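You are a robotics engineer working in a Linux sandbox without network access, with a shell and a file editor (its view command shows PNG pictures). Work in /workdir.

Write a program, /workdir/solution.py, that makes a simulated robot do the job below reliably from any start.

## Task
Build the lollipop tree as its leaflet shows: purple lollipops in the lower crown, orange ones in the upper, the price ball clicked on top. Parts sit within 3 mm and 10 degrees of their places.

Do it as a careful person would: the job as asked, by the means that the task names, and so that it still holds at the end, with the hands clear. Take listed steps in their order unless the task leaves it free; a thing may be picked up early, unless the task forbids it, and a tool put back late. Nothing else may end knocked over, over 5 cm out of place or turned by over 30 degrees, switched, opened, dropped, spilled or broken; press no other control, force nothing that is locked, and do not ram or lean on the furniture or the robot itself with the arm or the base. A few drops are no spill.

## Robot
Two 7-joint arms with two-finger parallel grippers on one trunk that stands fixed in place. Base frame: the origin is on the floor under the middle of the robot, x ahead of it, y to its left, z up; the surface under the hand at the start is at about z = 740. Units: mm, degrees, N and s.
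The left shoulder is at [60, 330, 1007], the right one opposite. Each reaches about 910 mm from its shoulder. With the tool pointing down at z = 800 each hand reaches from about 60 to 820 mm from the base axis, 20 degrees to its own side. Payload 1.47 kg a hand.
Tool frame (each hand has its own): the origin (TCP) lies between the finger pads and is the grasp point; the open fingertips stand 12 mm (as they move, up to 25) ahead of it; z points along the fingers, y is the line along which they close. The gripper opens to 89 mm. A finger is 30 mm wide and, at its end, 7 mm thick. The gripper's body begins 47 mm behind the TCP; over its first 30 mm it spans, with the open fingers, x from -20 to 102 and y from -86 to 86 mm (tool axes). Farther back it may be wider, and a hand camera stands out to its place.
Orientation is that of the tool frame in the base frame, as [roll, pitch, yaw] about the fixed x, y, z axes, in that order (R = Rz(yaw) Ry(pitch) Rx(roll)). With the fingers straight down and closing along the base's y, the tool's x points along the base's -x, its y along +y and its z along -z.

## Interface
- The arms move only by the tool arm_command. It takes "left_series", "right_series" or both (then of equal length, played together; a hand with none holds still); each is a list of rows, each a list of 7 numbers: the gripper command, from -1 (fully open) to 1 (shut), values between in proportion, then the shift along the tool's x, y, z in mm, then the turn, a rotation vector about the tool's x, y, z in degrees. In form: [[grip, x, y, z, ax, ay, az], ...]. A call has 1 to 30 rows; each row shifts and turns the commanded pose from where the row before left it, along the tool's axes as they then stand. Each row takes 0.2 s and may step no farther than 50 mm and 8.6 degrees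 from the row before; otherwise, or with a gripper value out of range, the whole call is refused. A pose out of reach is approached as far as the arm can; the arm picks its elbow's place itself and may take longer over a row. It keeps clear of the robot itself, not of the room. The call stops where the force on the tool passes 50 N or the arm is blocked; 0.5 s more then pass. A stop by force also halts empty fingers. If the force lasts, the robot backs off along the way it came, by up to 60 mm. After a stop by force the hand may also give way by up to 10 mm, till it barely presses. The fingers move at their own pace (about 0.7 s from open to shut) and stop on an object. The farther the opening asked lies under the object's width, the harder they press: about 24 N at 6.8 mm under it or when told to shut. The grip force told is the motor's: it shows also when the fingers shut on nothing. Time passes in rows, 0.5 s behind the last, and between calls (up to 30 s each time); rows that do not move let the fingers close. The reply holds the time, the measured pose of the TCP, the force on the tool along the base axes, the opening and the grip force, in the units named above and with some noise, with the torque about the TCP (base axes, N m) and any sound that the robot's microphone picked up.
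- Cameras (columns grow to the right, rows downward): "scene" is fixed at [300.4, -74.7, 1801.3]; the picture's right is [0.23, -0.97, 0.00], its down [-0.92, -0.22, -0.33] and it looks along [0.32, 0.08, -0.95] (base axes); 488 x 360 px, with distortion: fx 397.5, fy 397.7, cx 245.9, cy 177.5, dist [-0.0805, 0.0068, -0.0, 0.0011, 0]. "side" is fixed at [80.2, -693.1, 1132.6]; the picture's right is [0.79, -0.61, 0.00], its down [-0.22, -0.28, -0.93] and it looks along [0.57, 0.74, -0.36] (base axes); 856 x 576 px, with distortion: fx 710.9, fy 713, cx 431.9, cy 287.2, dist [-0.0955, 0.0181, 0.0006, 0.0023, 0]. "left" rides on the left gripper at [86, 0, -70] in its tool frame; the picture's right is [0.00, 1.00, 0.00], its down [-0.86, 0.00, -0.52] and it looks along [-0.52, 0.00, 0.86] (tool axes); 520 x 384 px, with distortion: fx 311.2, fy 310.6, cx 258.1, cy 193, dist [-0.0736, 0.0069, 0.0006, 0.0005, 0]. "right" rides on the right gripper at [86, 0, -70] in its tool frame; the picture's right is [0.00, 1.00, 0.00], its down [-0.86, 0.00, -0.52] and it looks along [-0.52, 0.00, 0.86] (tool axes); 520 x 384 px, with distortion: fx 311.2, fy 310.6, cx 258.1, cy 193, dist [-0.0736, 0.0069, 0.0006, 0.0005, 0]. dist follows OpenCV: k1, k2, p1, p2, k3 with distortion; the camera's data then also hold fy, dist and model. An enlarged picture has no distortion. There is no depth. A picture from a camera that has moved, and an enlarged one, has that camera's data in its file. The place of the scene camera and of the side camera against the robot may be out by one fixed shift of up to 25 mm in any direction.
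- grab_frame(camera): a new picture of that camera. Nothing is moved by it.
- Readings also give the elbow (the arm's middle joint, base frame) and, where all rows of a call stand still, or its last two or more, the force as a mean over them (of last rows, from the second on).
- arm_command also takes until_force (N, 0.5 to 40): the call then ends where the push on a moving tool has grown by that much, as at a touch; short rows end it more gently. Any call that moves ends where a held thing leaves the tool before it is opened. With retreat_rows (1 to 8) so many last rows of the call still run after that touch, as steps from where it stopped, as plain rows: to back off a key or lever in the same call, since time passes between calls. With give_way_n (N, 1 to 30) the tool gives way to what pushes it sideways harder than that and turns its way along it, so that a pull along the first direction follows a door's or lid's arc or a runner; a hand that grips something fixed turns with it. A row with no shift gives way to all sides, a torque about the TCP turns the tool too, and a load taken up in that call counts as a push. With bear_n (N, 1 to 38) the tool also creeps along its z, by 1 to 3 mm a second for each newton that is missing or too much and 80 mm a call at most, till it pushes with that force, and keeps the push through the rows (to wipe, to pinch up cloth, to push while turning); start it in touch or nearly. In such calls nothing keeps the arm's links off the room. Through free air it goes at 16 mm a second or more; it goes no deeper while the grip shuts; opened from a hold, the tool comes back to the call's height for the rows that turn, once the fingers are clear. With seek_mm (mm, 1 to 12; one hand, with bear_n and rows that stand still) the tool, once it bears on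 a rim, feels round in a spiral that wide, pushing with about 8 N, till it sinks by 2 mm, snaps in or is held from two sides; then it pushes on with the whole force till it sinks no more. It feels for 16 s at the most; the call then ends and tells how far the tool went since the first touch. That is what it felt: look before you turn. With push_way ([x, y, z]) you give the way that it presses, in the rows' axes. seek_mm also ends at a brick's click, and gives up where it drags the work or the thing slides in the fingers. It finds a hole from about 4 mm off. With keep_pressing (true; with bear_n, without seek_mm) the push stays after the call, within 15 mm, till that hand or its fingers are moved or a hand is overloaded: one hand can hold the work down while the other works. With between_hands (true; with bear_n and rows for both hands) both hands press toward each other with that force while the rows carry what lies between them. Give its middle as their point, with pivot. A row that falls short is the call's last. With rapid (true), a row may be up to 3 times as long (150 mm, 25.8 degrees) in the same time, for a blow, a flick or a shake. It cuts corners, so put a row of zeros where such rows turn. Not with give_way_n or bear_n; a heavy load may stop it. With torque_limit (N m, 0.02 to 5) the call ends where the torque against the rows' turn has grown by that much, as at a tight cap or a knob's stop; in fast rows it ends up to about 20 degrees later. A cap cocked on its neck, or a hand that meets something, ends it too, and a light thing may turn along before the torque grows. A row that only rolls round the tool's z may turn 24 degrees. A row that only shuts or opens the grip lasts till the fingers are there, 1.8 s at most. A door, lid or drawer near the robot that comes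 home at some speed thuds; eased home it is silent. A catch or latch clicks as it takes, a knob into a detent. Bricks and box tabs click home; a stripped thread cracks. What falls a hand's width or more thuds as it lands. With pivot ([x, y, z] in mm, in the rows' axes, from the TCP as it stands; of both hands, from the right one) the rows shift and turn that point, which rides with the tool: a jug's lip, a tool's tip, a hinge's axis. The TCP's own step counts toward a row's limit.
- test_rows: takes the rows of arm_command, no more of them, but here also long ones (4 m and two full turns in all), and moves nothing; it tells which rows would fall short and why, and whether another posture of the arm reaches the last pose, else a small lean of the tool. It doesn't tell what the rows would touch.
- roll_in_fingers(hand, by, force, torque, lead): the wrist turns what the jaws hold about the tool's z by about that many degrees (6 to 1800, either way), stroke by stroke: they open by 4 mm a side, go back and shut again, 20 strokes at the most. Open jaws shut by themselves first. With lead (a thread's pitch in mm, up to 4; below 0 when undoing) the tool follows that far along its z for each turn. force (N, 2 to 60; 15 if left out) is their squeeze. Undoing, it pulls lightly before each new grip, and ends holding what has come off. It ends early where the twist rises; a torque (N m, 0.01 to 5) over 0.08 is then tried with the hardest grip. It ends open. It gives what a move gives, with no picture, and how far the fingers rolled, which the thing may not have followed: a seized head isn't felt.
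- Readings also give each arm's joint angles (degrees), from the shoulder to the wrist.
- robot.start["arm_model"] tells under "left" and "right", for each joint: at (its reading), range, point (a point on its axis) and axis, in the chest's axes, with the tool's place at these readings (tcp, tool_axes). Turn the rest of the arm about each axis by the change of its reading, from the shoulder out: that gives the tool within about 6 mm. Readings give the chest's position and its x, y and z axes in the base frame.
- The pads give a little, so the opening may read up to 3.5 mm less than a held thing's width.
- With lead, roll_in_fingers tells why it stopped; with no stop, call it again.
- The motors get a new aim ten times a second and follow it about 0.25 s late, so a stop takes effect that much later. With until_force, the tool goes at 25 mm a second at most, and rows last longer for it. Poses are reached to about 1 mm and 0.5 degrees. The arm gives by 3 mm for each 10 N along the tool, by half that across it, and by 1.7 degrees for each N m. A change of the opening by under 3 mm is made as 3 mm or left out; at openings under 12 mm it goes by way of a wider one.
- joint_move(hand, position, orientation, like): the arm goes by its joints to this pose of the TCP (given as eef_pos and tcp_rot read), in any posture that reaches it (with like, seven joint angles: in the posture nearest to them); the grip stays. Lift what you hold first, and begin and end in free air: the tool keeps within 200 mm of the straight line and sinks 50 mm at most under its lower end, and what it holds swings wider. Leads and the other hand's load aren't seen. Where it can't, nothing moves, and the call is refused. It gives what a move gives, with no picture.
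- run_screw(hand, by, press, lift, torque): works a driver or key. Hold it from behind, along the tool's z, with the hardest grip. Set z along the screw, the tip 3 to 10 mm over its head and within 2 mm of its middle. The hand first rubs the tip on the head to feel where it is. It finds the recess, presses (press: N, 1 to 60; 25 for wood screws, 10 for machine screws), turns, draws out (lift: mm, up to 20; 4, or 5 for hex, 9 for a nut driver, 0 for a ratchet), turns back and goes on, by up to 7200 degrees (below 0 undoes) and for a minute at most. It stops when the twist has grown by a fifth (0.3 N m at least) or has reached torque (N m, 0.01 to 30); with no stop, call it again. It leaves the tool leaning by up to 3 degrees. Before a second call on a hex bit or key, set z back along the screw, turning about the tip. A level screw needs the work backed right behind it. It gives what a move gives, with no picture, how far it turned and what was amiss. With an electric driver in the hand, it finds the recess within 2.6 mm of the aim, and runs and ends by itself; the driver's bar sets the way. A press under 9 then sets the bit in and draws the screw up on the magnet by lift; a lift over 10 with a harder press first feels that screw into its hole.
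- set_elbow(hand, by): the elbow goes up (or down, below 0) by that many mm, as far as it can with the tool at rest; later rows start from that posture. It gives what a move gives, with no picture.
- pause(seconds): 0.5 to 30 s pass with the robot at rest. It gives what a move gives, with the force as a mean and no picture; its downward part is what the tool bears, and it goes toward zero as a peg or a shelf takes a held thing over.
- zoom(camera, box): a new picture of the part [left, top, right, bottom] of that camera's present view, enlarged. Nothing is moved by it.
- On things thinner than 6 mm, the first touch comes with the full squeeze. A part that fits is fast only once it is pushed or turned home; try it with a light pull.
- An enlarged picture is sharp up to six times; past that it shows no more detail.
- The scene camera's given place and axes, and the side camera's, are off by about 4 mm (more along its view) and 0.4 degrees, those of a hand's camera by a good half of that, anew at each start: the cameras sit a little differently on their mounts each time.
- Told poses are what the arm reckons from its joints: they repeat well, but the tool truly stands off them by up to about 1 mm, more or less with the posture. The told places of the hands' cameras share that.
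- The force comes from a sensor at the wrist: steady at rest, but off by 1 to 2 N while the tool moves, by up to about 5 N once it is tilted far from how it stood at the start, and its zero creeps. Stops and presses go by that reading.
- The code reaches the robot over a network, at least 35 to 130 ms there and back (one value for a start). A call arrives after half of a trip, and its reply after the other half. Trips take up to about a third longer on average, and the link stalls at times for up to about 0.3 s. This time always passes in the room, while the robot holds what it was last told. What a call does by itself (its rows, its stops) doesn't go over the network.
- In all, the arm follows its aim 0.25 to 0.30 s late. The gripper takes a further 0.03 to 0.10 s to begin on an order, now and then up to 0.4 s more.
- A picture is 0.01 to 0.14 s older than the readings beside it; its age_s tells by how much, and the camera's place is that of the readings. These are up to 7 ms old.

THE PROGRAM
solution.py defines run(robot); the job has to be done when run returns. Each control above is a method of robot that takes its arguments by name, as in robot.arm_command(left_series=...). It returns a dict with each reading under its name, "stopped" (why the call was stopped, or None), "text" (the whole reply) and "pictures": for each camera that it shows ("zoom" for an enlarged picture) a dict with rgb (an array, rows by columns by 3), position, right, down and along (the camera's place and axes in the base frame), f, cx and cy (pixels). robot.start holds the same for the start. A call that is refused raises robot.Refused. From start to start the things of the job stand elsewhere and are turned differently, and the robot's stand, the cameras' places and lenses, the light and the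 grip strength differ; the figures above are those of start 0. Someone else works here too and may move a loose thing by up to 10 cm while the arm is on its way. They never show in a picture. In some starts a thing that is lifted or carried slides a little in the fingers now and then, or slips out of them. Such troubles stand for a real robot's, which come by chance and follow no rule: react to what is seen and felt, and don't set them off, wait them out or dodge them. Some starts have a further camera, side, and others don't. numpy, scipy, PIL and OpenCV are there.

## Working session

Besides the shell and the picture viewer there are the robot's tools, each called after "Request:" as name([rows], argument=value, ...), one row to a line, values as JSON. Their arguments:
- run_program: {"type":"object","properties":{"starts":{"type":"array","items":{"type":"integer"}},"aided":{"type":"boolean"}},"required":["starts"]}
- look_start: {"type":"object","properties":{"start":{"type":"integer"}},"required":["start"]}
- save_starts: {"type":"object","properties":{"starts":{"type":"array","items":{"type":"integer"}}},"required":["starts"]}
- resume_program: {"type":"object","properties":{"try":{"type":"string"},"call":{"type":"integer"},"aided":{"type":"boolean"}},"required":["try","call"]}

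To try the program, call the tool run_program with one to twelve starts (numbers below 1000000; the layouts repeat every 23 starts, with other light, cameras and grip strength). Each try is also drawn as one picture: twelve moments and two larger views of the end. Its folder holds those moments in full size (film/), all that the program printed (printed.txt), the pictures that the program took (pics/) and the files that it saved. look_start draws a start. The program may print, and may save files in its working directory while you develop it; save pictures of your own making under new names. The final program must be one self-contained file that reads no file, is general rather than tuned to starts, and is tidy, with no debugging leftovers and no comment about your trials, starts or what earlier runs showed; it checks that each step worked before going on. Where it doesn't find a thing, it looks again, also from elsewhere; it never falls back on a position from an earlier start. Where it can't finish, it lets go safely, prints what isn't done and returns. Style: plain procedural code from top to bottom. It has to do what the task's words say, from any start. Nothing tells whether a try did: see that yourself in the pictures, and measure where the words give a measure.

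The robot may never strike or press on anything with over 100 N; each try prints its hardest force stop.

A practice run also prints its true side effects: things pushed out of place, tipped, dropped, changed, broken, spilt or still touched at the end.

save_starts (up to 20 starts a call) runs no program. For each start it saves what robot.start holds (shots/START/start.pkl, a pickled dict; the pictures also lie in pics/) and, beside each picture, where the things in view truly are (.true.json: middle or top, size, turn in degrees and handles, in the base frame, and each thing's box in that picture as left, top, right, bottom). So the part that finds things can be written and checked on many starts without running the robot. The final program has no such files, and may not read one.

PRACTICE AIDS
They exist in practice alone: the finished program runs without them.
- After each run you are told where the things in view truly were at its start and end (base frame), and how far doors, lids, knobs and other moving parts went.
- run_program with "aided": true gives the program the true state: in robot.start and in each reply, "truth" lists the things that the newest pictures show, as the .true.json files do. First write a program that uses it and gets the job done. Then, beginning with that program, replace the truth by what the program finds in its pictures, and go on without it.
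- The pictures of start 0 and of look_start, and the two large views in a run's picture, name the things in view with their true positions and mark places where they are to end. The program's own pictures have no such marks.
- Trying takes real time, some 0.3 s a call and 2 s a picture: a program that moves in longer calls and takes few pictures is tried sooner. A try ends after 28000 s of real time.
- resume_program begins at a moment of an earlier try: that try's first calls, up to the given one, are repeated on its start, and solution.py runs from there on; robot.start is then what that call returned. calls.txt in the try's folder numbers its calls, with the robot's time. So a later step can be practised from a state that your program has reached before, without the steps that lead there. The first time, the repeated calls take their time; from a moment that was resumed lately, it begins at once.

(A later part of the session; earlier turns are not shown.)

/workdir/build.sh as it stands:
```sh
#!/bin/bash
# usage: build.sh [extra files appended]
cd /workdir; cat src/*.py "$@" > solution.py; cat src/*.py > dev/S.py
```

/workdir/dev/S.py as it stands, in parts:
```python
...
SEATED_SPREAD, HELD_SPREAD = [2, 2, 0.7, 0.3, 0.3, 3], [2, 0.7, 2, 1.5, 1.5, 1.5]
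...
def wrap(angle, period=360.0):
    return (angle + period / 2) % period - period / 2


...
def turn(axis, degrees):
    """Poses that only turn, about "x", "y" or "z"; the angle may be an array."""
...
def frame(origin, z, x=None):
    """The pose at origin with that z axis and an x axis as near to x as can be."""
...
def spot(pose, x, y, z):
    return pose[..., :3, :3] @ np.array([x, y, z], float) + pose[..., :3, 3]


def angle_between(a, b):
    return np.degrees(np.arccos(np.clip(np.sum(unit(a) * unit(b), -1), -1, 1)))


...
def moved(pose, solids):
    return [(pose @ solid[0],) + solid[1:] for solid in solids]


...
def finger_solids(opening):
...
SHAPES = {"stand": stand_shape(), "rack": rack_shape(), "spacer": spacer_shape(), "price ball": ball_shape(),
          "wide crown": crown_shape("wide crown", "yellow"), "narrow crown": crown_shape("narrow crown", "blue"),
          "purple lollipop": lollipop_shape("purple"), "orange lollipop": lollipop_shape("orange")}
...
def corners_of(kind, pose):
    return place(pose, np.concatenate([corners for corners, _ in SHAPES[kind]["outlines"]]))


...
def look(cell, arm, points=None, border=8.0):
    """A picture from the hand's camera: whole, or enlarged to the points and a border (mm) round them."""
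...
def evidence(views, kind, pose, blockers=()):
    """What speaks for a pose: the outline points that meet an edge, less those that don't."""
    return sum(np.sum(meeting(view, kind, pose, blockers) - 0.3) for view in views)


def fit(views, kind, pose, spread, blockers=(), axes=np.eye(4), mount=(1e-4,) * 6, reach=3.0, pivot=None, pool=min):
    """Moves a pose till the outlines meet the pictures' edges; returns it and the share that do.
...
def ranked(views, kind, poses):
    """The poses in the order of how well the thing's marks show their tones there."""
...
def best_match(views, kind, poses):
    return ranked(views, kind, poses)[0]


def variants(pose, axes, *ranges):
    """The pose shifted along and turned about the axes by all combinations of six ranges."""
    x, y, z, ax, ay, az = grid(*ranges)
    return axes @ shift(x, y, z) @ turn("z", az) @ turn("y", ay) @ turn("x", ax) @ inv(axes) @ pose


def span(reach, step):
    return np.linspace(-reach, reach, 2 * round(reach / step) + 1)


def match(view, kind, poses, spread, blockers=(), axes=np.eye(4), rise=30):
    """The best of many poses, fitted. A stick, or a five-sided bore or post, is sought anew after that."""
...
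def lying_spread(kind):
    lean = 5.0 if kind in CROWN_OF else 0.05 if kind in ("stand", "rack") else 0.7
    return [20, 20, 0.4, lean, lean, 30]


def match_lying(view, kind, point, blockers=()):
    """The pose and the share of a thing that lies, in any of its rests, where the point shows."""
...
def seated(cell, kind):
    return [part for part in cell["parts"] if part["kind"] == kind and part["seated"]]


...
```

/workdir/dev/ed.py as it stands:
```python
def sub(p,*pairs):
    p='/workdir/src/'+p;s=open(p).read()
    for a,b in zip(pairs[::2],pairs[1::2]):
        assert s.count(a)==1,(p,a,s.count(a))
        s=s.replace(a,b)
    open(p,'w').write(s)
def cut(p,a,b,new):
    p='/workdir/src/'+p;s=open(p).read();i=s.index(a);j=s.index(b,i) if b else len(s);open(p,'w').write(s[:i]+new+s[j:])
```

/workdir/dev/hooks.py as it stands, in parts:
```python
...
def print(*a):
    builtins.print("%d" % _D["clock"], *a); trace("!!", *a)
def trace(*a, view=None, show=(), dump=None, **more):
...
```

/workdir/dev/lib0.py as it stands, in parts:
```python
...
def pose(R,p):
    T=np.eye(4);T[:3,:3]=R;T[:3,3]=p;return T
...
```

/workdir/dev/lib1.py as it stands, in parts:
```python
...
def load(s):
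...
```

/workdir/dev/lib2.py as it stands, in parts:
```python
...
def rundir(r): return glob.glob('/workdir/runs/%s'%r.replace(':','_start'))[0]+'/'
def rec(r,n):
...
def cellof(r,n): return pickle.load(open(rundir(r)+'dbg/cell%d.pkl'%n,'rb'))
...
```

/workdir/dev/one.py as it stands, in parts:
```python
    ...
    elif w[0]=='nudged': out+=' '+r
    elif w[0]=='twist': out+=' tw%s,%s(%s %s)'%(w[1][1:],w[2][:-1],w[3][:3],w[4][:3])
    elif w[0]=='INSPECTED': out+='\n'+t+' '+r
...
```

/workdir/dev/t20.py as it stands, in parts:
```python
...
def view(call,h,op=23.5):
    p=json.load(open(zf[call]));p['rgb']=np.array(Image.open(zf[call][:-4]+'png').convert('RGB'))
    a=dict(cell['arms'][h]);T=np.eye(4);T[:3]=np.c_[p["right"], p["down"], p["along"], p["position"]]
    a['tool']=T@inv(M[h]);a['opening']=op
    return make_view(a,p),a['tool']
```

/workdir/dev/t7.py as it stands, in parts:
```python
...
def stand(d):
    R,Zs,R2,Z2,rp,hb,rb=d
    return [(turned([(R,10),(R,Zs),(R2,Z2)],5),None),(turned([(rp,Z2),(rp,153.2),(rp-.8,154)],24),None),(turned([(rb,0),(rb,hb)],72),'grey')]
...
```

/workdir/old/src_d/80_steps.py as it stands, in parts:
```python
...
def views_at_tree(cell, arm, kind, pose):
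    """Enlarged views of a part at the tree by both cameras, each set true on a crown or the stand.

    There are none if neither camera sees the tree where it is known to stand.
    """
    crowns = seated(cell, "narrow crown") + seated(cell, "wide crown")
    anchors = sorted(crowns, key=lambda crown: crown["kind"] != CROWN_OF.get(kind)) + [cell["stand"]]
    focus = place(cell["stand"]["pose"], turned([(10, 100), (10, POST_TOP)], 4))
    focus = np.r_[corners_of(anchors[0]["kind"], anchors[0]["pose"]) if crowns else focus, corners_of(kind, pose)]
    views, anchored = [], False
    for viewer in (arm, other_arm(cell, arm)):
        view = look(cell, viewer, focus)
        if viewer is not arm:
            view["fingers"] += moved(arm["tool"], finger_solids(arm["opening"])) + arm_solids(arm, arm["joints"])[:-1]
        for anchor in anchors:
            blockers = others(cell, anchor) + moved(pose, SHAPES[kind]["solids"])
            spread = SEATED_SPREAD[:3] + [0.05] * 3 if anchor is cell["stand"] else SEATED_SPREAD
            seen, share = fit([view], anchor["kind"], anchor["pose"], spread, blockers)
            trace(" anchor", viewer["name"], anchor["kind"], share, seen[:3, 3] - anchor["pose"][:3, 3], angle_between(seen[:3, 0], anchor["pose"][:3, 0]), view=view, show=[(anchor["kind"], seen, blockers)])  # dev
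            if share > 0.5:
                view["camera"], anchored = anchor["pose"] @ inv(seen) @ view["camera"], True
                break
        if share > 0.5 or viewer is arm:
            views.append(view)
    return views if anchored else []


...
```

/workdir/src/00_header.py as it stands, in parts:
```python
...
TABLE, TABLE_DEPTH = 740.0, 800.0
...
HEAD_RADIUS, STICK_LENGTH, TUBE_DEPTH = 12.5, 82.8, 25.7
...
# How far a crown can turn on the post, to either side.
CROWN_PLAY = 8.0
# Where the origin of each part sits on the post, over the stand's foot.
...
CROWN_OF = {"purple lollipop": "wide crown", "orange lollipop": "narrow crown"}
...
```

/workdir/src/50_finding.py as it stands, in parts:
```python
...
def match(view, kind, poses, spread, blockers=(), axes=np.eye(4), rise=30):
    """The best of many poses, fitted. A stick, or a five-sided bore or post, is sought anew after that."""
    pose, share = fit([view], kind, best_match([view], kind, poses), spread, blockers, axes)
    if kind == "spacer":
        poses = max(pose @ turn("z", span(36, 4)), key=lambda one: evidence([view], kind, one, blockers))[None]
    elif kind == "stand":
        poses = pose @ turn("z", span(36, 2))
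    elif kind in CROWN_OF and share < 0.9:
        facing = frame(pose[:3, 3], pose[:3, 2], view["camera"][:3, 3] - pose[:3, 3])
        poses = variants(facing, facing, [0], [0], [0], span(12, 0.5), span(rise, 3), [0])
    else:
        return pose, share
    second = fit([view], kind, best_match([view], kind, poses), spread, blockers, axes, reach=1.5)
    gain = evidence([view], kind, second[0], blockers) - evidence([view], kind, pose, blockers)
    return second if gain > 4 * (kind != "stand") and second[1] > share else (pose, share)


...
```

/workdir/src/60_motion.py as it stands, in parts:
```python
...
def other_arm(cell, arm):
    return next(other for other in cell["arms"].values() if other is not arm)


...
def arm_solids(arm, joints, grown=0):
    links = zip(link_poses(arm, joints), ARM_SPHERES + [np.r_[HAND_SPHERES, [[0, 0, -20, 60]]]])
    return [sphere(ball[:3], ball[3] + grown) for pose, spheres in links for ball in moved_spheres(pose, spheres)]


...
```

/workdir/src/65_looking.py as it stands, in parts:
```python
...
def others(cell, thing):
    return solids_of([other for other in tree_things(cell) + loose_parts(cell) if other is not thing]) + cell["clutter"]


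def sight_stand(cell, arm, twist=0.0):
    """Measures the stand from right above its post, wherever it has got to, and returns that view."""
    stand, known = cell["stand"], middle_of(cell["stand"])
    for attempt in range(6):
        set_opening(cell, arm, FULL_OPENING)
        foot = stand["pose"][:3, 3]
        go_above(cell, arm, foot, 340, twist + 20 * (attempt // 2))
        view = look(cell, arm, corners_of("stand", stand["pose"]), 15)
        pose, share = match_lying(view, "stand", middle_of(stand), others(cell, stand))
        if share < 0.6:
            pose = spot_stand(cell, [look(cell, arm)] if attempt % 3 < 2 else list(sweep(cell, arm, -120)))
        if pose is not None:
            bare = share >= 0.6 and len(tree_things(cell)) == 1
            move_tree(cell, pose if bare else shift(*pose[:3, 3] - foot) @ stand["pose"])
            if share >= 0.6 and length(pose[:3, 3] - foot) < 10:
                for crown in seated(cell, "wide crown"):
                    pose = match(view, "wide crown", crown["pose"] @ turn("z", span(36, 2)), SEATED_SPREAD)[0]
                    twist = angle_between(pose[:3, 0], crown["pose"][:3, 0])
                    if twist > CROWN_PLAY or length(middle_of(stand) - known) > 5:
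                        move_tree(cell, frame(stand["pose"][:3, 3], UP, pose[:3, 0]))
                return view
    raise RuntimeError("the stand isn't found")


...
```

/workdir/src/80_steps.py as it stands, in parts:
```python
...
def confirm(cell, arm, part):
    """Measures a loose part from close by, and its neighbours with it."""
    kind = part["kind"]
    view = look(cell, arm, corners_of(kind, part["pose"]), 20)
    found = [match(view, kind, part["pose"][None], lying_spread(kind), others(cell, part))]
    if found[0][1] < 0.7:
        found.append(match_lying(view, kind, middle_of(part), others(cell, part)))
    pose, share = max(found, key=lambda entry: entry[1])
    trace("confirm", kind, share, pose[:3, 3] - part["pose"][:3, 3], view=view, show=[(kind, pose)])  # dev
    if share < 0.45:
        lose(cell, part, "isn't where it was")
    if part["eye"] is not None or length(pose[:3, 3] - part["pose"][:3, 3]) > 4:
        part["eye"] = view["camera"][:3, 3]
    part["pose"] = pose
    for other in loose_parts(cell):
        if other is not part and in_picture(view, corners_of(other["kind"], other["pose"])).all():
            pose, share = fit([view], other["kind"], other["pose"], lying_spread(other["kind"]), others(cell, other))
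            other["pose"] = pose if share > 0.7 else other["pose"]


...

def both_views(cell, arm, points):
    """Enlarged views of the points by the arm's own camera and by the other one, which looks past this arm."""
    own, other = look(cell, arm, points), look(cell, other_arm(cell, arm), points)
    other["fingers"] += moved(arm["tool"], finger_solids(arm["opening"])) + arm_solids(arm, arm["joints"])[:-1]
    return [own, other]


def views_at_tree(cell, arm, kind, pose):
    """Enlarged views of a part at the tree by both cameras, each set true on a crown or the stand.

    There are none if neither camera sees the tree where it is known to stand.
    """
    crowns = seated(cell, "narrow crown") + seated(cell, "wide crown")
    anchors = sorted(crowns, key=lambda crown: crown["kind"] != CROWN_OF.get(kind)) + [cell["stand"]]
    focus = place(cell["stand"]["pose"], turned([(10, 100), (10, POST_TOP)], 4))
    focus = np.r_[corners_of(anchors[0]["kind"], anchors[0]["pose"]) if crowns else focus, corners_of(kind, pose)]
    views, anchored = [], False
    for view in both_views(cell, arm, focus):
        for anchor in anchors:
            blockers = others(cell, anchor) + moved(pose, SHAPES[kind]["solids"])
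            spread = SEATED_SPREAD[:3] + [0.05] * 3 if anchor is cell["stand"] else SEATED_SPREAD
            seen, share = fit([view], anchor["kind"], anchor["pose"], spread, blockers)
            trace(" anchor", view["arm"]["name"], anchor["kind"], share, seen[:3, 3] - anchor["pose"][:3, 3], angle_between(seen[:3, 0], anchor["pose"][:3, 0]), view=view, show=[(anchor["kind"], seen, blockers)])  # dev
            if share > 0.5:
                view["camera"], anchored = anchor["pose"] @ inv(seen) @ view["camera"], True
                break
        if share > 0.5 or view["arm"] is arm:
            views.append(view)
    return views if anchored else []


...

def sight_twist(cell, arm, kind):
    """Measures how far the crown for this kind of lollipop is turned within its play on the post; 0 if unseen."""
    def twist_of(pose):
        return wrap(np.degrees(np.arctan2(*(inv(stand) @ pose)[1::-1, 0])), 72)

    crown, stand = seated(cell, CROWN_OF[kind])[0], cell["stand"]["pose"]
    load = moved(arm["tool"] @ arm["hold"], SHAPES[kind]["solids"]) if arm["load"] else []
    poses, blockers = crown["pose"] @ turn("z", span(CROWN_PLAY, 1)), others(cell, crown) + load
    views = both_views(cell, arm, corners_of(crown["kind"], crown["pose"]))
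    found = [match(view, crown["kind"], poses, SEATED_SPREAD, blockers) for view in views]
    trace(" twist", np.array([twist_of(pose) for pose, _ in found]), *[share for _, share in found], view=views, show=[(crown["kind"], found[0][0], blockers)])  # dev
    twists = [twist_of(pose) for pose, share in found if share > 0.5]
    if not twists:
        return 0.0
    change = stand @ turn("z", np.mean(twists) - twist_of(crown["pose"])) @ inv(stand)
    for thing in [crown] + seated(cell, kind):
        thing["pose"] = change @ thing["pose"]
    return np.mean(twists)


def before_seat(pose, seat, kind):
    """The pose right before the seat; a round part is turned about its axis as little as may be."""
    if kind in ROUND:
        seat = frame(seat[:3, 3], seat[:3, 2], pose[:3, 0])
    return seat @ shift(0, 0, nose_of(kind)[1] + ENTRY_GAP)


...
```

View /tmp/o.png

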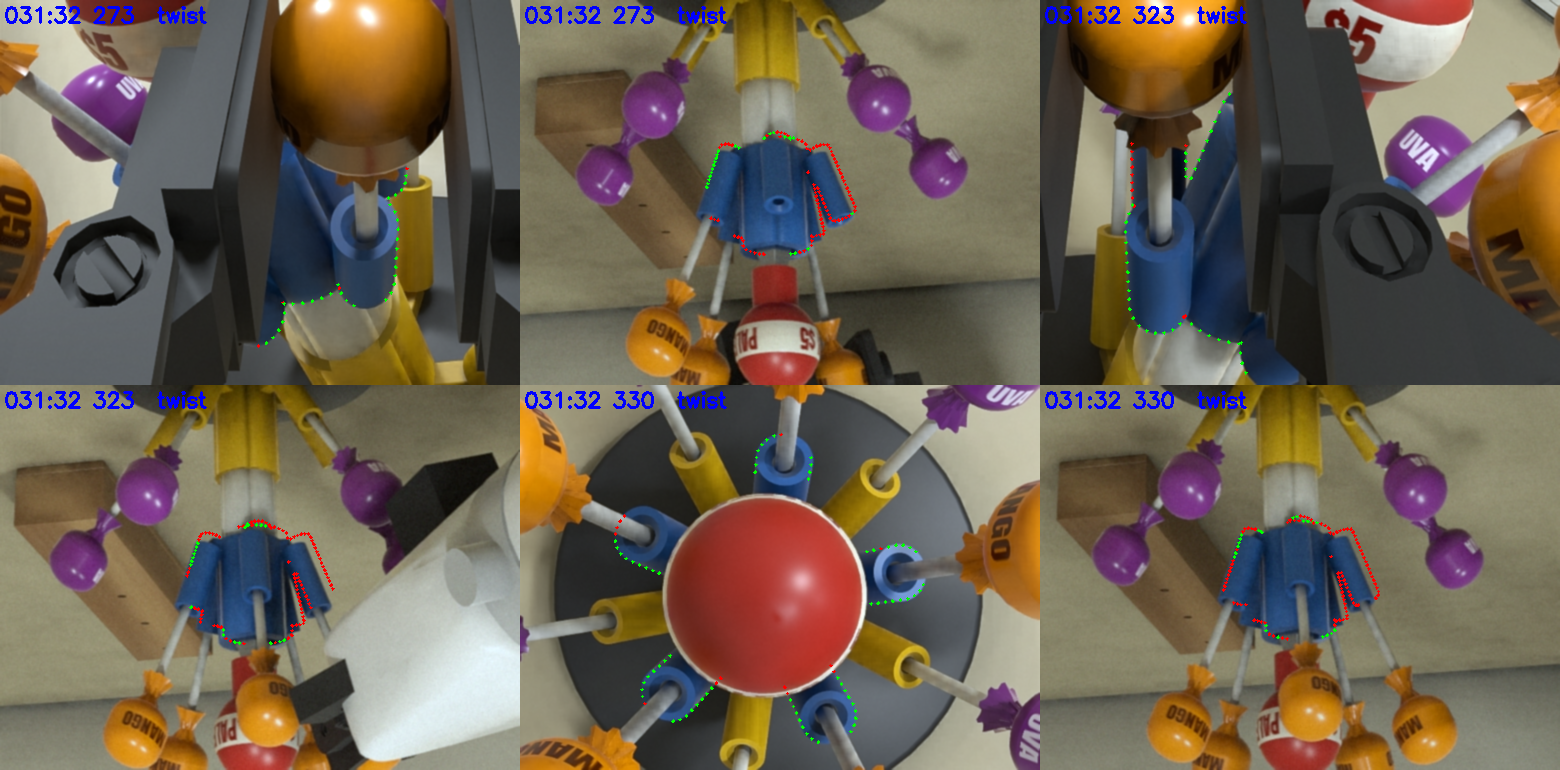

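```bash
cd /workdir/dev && cat > t30.py <<'E'
from lib2 import *
from multiprocessing import Pool
def one(a):
    r,n=a
    d=rec(r,n);kind,pose,bl=d['show'][0]
    T={t['name']:t for t in d['truth']}
    c=pickle.load(open(sorted(glob.glob(rundir(r)+'dbg/cell2??.pkl'))[-1],'rb'));stand=c['stand']['pose']
    tw=lambda p:wrap(np.degrees(np.arctan2(*(inv(stand)@p)[1::-1,0])),72)
    cr=seated(c,kind)[0]['pose'];cr=cr@turn('z',-tw(cr))
    sy=np.degrees(np.arctan2(stand[1,0],stand[0,0]))-36
    tr=wrap(T[kind]['yaw']-sy,72) if kind in T else np.nan
    out=[]
    for v in d['views']:
        F=[fit([v],kind,p,SEATED_SPREAD,bl) for p in cr@turn('z',[-5,0,5])]
        E=[evidence([v],kind,p,bl) for p,s in F];k=np.argmax(E);k2=np.argmax([s for p,s in F])
        out+=[tw(F[k][0]),F[k][1],E[k],tw(F[k2][0])]
    return [int(r[4:]),n,tr]+out
if __name__=='__main__':
    A=[(r,int(l.split('#')[1])) for r in ['031:29','031:32','031:33','031:36'] for l in open(rundir(r)+'trace.txt') if l.split()[1]=='twist']
    R=np.array(Pool(4).map(one,A));np.save('/tmp/tw.npy',R)
    for k in (3,7):
        for lo,hi in ((.3,.5),(.5,.6),(.6,.7),(.7,.8),(.8,1.1)):
            m=(R[:,k+1]>=lo)&(R[:,k+1]<hi)&np.isfinite(R[:,2]);e=np.abs(R[m,k]-R[m,2]);e2=np.abs(R[m,k+3]-R[m,2])
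            if m.any(): print(k,lo,m.sum(),np.sort(e)[-4:],np.sqrt((e**2).mean()).round(2),np.sort(e2)[-3:])
    m=(R[:,4]>.5)&(R[:,8]>.5);print(np.sort(np.abs(R[m,3]-R[m,7]))[-10:])
E
OMP_NUM_THREADS=1 python3 t30.py; python3 - <<'E'
from lib2 import *
d=rec('031:33',57);kind,pose=d['show'][0];view=d['views'][0]
facing = frame(pose[:3, 3], pose[:3, 2], view["camera"][:3, 3] - pose[:3, 3])
poses = variants(facing, facing, [0], [0], [0], span(12, 0.5), span(30, 3), [0])
print(spot(ranked([view],kind,poses)[:6],0,0,-82.8))
p,s=match_lying(view,kind,pose[:3,3]);print(spot(p,0,0,-82.8),s,evidence([view],kind,p),evidence([view],kind,pose))
poses=poses[spot(poses,0,0,-82.8)[:,2]>738]
p,s=fit([view],kind,best_match([view],kind,poses),lying_spread(kind),reach=1.5);print(spot(p,0,0,-82.8),s,evidence([view],kind,p))
E
```

```text
3 0.3 2 [1.16 4.03] 2.97 [1.16 4.03]
3 0.5 5 [0.14 0.49 0.51 0.92] 0.52 [0.49 0.51 0.92]
3 0.6 23 [0.79 0.79 0.83 0.83] 0.46 [0.79 0.83 0.83]
3 0.7 26 [0.62 0.65 0.9  4.16] 0.89 [0.65 0.9  4.16]
3 0.8 80 [0.96 1.05 1.2  1.38] 0.46 [1.05 1.2  1.38]
7 0.6 3 [0.16 0.76 1.23] 0.84 [0.16 0.76 1.23]
7 0.7 26 [0.59 0.61 0.8  6.96] 1.41 [0.61 0.8  6.96]
7 0.8 96 [5.87 6.09 6.79 7.54] 1.61 [6.09 6.79 7.54]
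[2.62 3.31 3.58 3.69 5.05 5.62 6.39 6.96 6.98 7.88]
[[663.06 108.94 743.02]
 [663.47 108.35 743.09]
 [662.77 108.26 738.75]
 [663.16 109.5  747.32]
 [662.65 109.53 742.95]
 [663.17 107.67 738.82]]
[662.64 108.62 741.01] 0.9605290524606304 93.13459639694887 52.513659538357786
[662.68 108.61 740.94] 0.964695785882654 93.72210580945423
```

```bash
cd /workdir/dev && python3 - <<'E'
import numpy as np
np.set_printoptions(precision=2,suppress=True,linewidth=170)
R=np.load('/tmp/tw.npy');print(R[np.abs(R[:,3]-R[:,2])>1.0])
print(np.percentile(R[:,5],[0,2,5,10,25,50]))
E
```

```text
[[ 32.   253.     1.07   0.03   0.83  15.78   0.03   0.74   0.92  88.26   0.74]
 [ 32.   494.     1.07  -3.88   0.2    3.9   -3.88   0.49   0.88  72.83   0.49]
 [ 32.   574.     1.07   5.11   0.45   6.76   5.11   0.57   0.88  73.44   0.64]
 [ 33.   269.     0.23  -0.98   0.81  16.44  -0.98  -0.45   0.86  84.58  -0.45]
 [ 36.   135.    -2.1   -0.94   0.5   11.65  -0.94  -0.87   0.67  33.24  -0.87]
 [ 36.   150.    -0.1    4.05   0.75  14.64   4.05   0.36   0.85  79.61   0.36]
 [ 36.   232.     1.9    3.28   0.92  20.54   3.28   2.12   0.86  20.84   2.12]]
[ 3.9  11.53 14.93 16.57 20.48 25.4 ]
```

```bash
cd /workdir/dev && python3 lib2.py 031:36 150 232
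```

```text
(no output)
```

View /tmp/o.png

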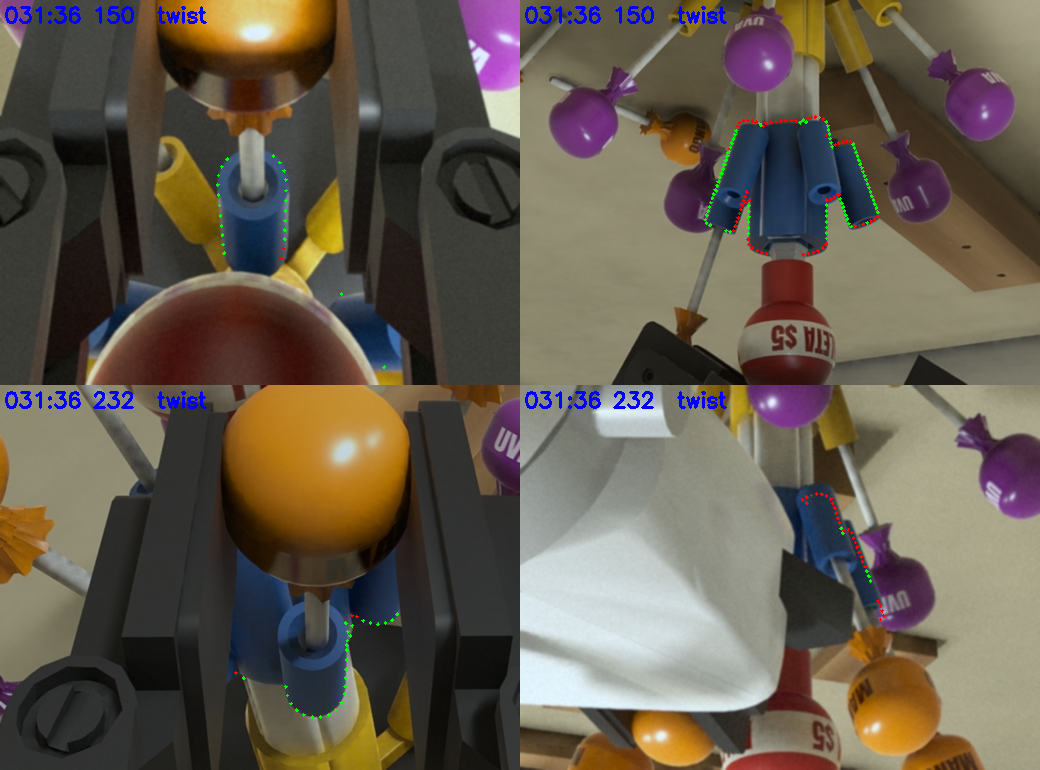

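```bash
cd /workdir/dev && cat > t31.py <<'E'
from lib2 import *
from multiprocessing import Pool
def one(a):
    r,n=a
    d=rec(r,n);kind,pose,bl=d['show'][0]
    T={t['name']:t for t in d['truth']}
    c=pickle.load(open(sorted(glob.glob(rundir(r)+'dbg/cell2??.pkl'))[-1],'rb'));stand=c['stand']['pose']
    tw=lambda p:wrap(np.degrees(np.arctan2(*(inv(stand)@p)[1::-1,0])),72)
    cr=seated(c,kind)[0]['pose'];cr=cr@turn('z',-tw(cr))
    sy=np.degrees(np.arctan2(stand[1,0],stand[0,0]))-36
    tr=wrap(T[kind]['yaw']-sy,72) if kind in T else np.nan
    out=[]
    for p0 in cr@turn('z',[0,-5,5]):
        F=[fit([v],kind,p0,SEATED_SPREAD,bl) for v in d['views']]
        out.append([(tw(p),s,evidence([v],kind,p,bl)) for v,(p,s) in zip(d['views'],F)])
    return r,n,tr,np.array(out)
if __name__=='__main__':
    A=[(r,int(l.split('#')[1])) for r in sys.argv[1:] for l in open(rundir(r)+'trace.txt') if l.split()[1]=='twist']
    R=Pool(4).map(one,A);pickle.dump(R,open('/tmp/tw.pkl','wb'))
E
OMP_NUM_THREADS=1 python3 t31.py 031:29 031:32 031:33 031:36; cat > t32.py <<'E'
import pickle,numpy as np
np.set_printoptions(precision=2,suppress=True,linewidth=170)
R=pickle.load(open('/tmp/tw.pkl','rb'))
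for pen,bias in ((1,0),(2,1),(3,2),(5,2)):
    E=[];un=0
    for r,n,tr,o in R:
        opts=[]
        for k,f in enumerate(o):
            g=f[f[:,1]>.5]
            if len(g): opts.append((g[:,2].sum()-pen*np.ptp(g[:,0])-bias*(k>0),g[:,0],np.average(g[:,0],weights=np.sqrt(g[:,2]))))
        if not opts or not np.isfinite(tr): un+=1;continue
        m,t,a=max(opts,key=lambda e:e[0])
        if np.ptp(t)>2: un+=1;print('  dis',r,n,tr,t);continue
        E.append((abs(t.mean()-tr),abs(a-tr)))
    E=np.array(E);print(pen,bias,un,len(E),np.sqrt((E**2).mean(0)),np.sort(E,0)[-3:].T)
E
python3 t32.py
```

```text
  dis 031:29 216 2.7537286011254025 [3.13 0.62]
  dis 031:32 274 3.0737503323156687 [ 2.86 -0.35]
  dis 031:32 367 2.0737503323156687 [ 2.84 -0.29]
  dis 031:32 454 7.073750332315669 [7.37 0.86]
  dis 031:32 491 0.07375033231566874 [-0.02  6.86]
  dis 031:32 535 7.073750332315669 [ 7.42 -0.46]
  dis 031:32 571 0.07375033231566874 [0.25 7.04]
  dis 031:32 615 7.073750332315669 [7.41 5.15]
  dis 031:33 138 3.2282911198743705 [2.58 7.63]
  dis 031:36 86 0.8967188933944215 [ 1.09 -1.53]
  dis 031:36 150 -0.10328110660557854 [4.05 0.36]
  dis 031:36 274 0.8967188933944215 [0.92 6.76]
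1 0 12 125 [0.42 0.42] [[0.91 1.03 1.23]
 [0.89 0.97 1.23]]
  dis 031:29 216 2.7537286011254025 [3.02 0.56]
  dis 031:32 274 3.0737503323156687 [ 2.86 -0.35]
  dis 031:32 367 2.0737503323156687 [ 2.84 -0.29]
  dis 031:32 454 7.073750332315669 [7.37 0.86]
  dis 031:32 491 0.07375033231566874 [-0.02  6.86]
  dis 031:32 535 7.073750332315669 [ 7.42 -0.46]
  dis 031:32 571 0.07375033231566874 [0.25 7.04]
  dis 031:32 615 7.073750332315669 [7.41 5.15]
  dis 031:33 138 3.2282911198743705 [2.58 7.63]
  dis 031:36 86 0.8967188933944215 [ 1.09 -1.53]
  dis 031:36 274 0.8967188933944215 [0.92 6.76]
2 1 11 126 [0.43 0.43] [[0.91 1.03 1.43]
 [0.97 1.01 1.43]]
  dis 031:29 216 2.7537286011254025 [3.02 0.56]
  dis 031:32 274 3.0737503323156687 [ 2.86 -0.35]
  dis 031:32 367 2.0737503323156687 [ 2.84 -0.29]
  dis 031:32 454 7.073750332315669 [7.37 0.86]
  dis 031:32 491 0.07375033231566874 [-0.02  6.86]
  dis 031:32 535 7.073750332315669 [ 7.42 -0.46]
  dis 031:32 571 0.07375033231566874 [0.14 6.96]
  dis 031:32 615 7.073750332315669 [7.41 5.15]
  dis 031:33 138 3.2282911198743705 [2.58 7.63]
  dis 031:36 86 0.8967188933944215 [ 1.09 -1.53]
  dis 031:36 274 0.8967188933944215 [0.92 6.76]
3 2 11 126 [0.42 0.42] [[0.91 1.03 1.43]
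 [0.97 1.01 1.43]]
  dis 031:29 216 2.7537286011254025 [3.02 0.56]
  dis 031:32 274 3.0737503323156687 [ 2.86 -0.35]
  dis 031:32 367 2.0737503323156687 [ 2.84 -0.29]
  dis 031:32 454 7.073750332315669 [7.37 0.86]
  dis 031:32 491 0.07375033231566874 [-0.02  6.86]
  dis 031:32 571 0.07375033231566874 [0.14 6.96]
  dis 031:32 615 7.073750332315669 [7.41 5.15]
  dis 031:33 138 3.2282911198743705 [2.58 7.63]
  dis 031:36 86 0.8967188933944215 [ 1.09 -1.53]
  dis 031:36 274 0.8967188933944215 [0.92 6.76]
5 2 10 127 [0.79 0.79] [[1.03 1.43 7.61]
 [1.01 1.43 7.61]]
```

```bash
cd /workdir && python3 - <<'E'
import pickle,numpy as np
np.set_printoptions(precision=2,suppress=True)
R=pickle.load(open('/tmp/tw.pkl','rb'))
for bias in (1,2,3,99):
    E=[]
    for r,n,tr,o in R:
        f=o[np.argmax(o[:,0,2]-[0,bias,bias]),0]
        if f[1]>.5 and np.isfinite(tr): E.append(abs(f[0]-tr))
    E=np.array(E);print(bias,len(E),np.sqrt((E**2).mean()).round(2),np.sort(E)[-5:])
E
cat > /tmp/e3.py <<'E'
import sys; sys.path.insert(0,'/workdir/dev')
from ed import *
cut('80_steps.py','def both_views','def views_at_tree','')
sub('80_steps.py',
'''    for view in both_views(cell, arm, focus):
''','''    for viewer in (arm, other_arm(cell, arm)):
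        view = look(cell, viewer, focus)
        if viewer is not arm:
            view["fingers"] += moved(arm["tool"], finger_solids(arm["opening"])) + arm_solids(arm, arm["joints"])[:-1]
''','if share > 0.5 or view["arm"] is arm:','if share > 0.5 or viewer is arm:')
cut('80_steps.py','def sight_twist','def before_seat','''def sight_twist(cell, arm, kind):
    """Measures how far the crown for this kind of lollipop is turned within its play on the post; 0 if unseen."""
    name, stand = CROWN_OF[kind], cell["stand"]["pose"]
    crown = seated(cell, name)[0]
    load = moved(arm["tool"] @ arm["hold"], SHAPES[kind]["solids"]) if arm["load"] else []
    views, blockers = [look(cell, arm, corners_of(name, crown["pose"]))], others(cell, crown) + load
    found = [fit(views, name, pose, SEATED_SPREAD, blockers) for pose in crown["pose"] @ turn("z", [0, -5, 5])]
    pose, share = found[np.argmax([evidence(views, name, one, blockers) for one, _ in found] - np.array([0, 2, 2]))]
    known, twist = (wrap(np.degrees(np.arctan2(*one[1::-1, 0])), 72) for one in inv(stand) @ [crown["pose"], pose])
    trace(" twist", twist, share, view=views, show=[(name, pose, blockers)])  # dev
    if share < 0.5:
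        return 0.0
    for thing in [crown] + seated(cell, kind):
        thing["pose"] = stand @ turn("z", twist - known) @ inv(stand) @ thing["pose"]
    return twist


''')
sub('65_looking.py','''                    twist = angle_between(pose[:3, 0], crown["pose"][:3, 0])
                    if twist > CROWN_PLAY or''','''                    twist = wrap(angle_between(pose[:3, 0], stand["pose"][:3, 0]), 72)
                    if abs(twist) > CROWN_PLAY + 3 or''')
sub('00_header.py','CROWN_PLAY = 8.0','CROWN_PLAY = 7.0')
sub('50_finding.py','''span(12, 0.5), span(rise, 3), [0])
''','''span(12, 0.5), span(rise, 3), [0])
        above = spot(poses, 0, 0, -STICK_LENGTH)[:, 2] > TABLE - 4
        poses = poses[above == above.max()]
''')
sub('80_steps.py','    if found[0][1] < 0.7:\n','    if found[0][1] < 0.85:\n')
E
python3 /tmp/e3.py && python3 - <<'E'
s=open('/workdir/dev/one.py').read()
import re
i=s.index("    elif w[0]=='twist'");j=s.index('\n',i)
s=s[:i]+"    elif w[0]=='twist': out+=' tw%.1f'%float(w[1])+('(%s)'%w[2] if float(w[2])<.6 else '')"+s[j:]
open('/workdir/dev/one.py','w').write(s)
E
./build.sh dev/hooks.py; cat dev/t24.py | head -30
```

```text
1 134 0.57 [0.96 1.05 1.2  1.38 4.16]
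2 134 0.43 [0.9  0.91 0.96 1.05 1.29]
3 134 0.43 [0.9  0.91 0.96 1.05 1.29]
99 127 0.84 [0.91 0.96 1.05 1.29 8.06]
from lib2 import *
def holds(r,lab='hold'):
    for l in open(rundir(r)+'trace.txt'):
        w=l.split()
        if w[1]==lab: yield int(w[-1][1:]),float(w[2])
def truth_of(d,p):
    T=[t for t in d['truth'] if t['name']=='lollipop'];m=spot(p,0,0,-35.4)
    return np.array(min(T,key=lambda t:length(t['centre']-m))['centre'])-m
if __name__=='__main__':
  A=[]
  for r in sys.argv[1:]:
    for n,s in list(holds(r))[:90]:
        if s<.75: continue
        d=rec(r,n);k,p=d['show'][0];v=d['views'][0]
        if k not in CROWN_OF: continue
        eye=v['camera'][:3,3];ray=unit(p[:3,3]-eye);e=truth_of(d,p)@ray
        if abs(e)>5: continue
        p=shift(*e*ray)@p
        P,N,o,c,px=edges_of(v,k,p,1.0,());z=place(inv(p),P)[:,2];m=(z>-13)&(c>.3)&(abs(o)<1)
        if m.sum()<20: continue
        ang=angle_between(ray,-p[:3,2])
        A+=[(ang,zz,oo,k[0]=='p') for zz,oo in zip(z[m],o[m])]
  A=np.array(A)
  for lo,hi in((0,35),(35,180)):
    for pu in (1,0):
      B=A[(A[:,0]>=lo)&(A[:,0]<hi)&(A[:,3]==pu)]
      print(lo,pu,' '.join('%d:%.2f(%d)'%(z,np.median(B[abs(B[:,1]-z)<1,2]),(abs(B[:,1]-z)<1).sum()) for z in range(-12,13,2) if (abs(B[:,1]-z)<1).sum()>5))
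```

```bash
cd /workdir && ./build.sh dev/hooks.py && cd dev && python3 - <<'E'
from lib2 import *
import S
c=cellof('031:36',656);d=rec('031:36',int([l for l in open(rundir('031:36')+'trace.txt') if l.split()[1]=='twist'][-1].split('#')[1]))
S.look=lambda *a,**k:d['views'][0];S.trace=lambda *a,**k:print(*a)
print(S.sight_twist(c,c['arms'][d['views'][0]['hand']],'orange lollipop'))
d=rec('031:33',57);kind,pose=d['show'][0]
p,s=S.match(d['views'][0],kind,pose[None],lying_spread(kind));print(spot(p,0,0,-82.8),s)
E
```

```text
 twist 0.1484319625383108 0.9156490219383365
0.1484319625383108
[662.68 108.61 740.86] 0.9630521531032031
```

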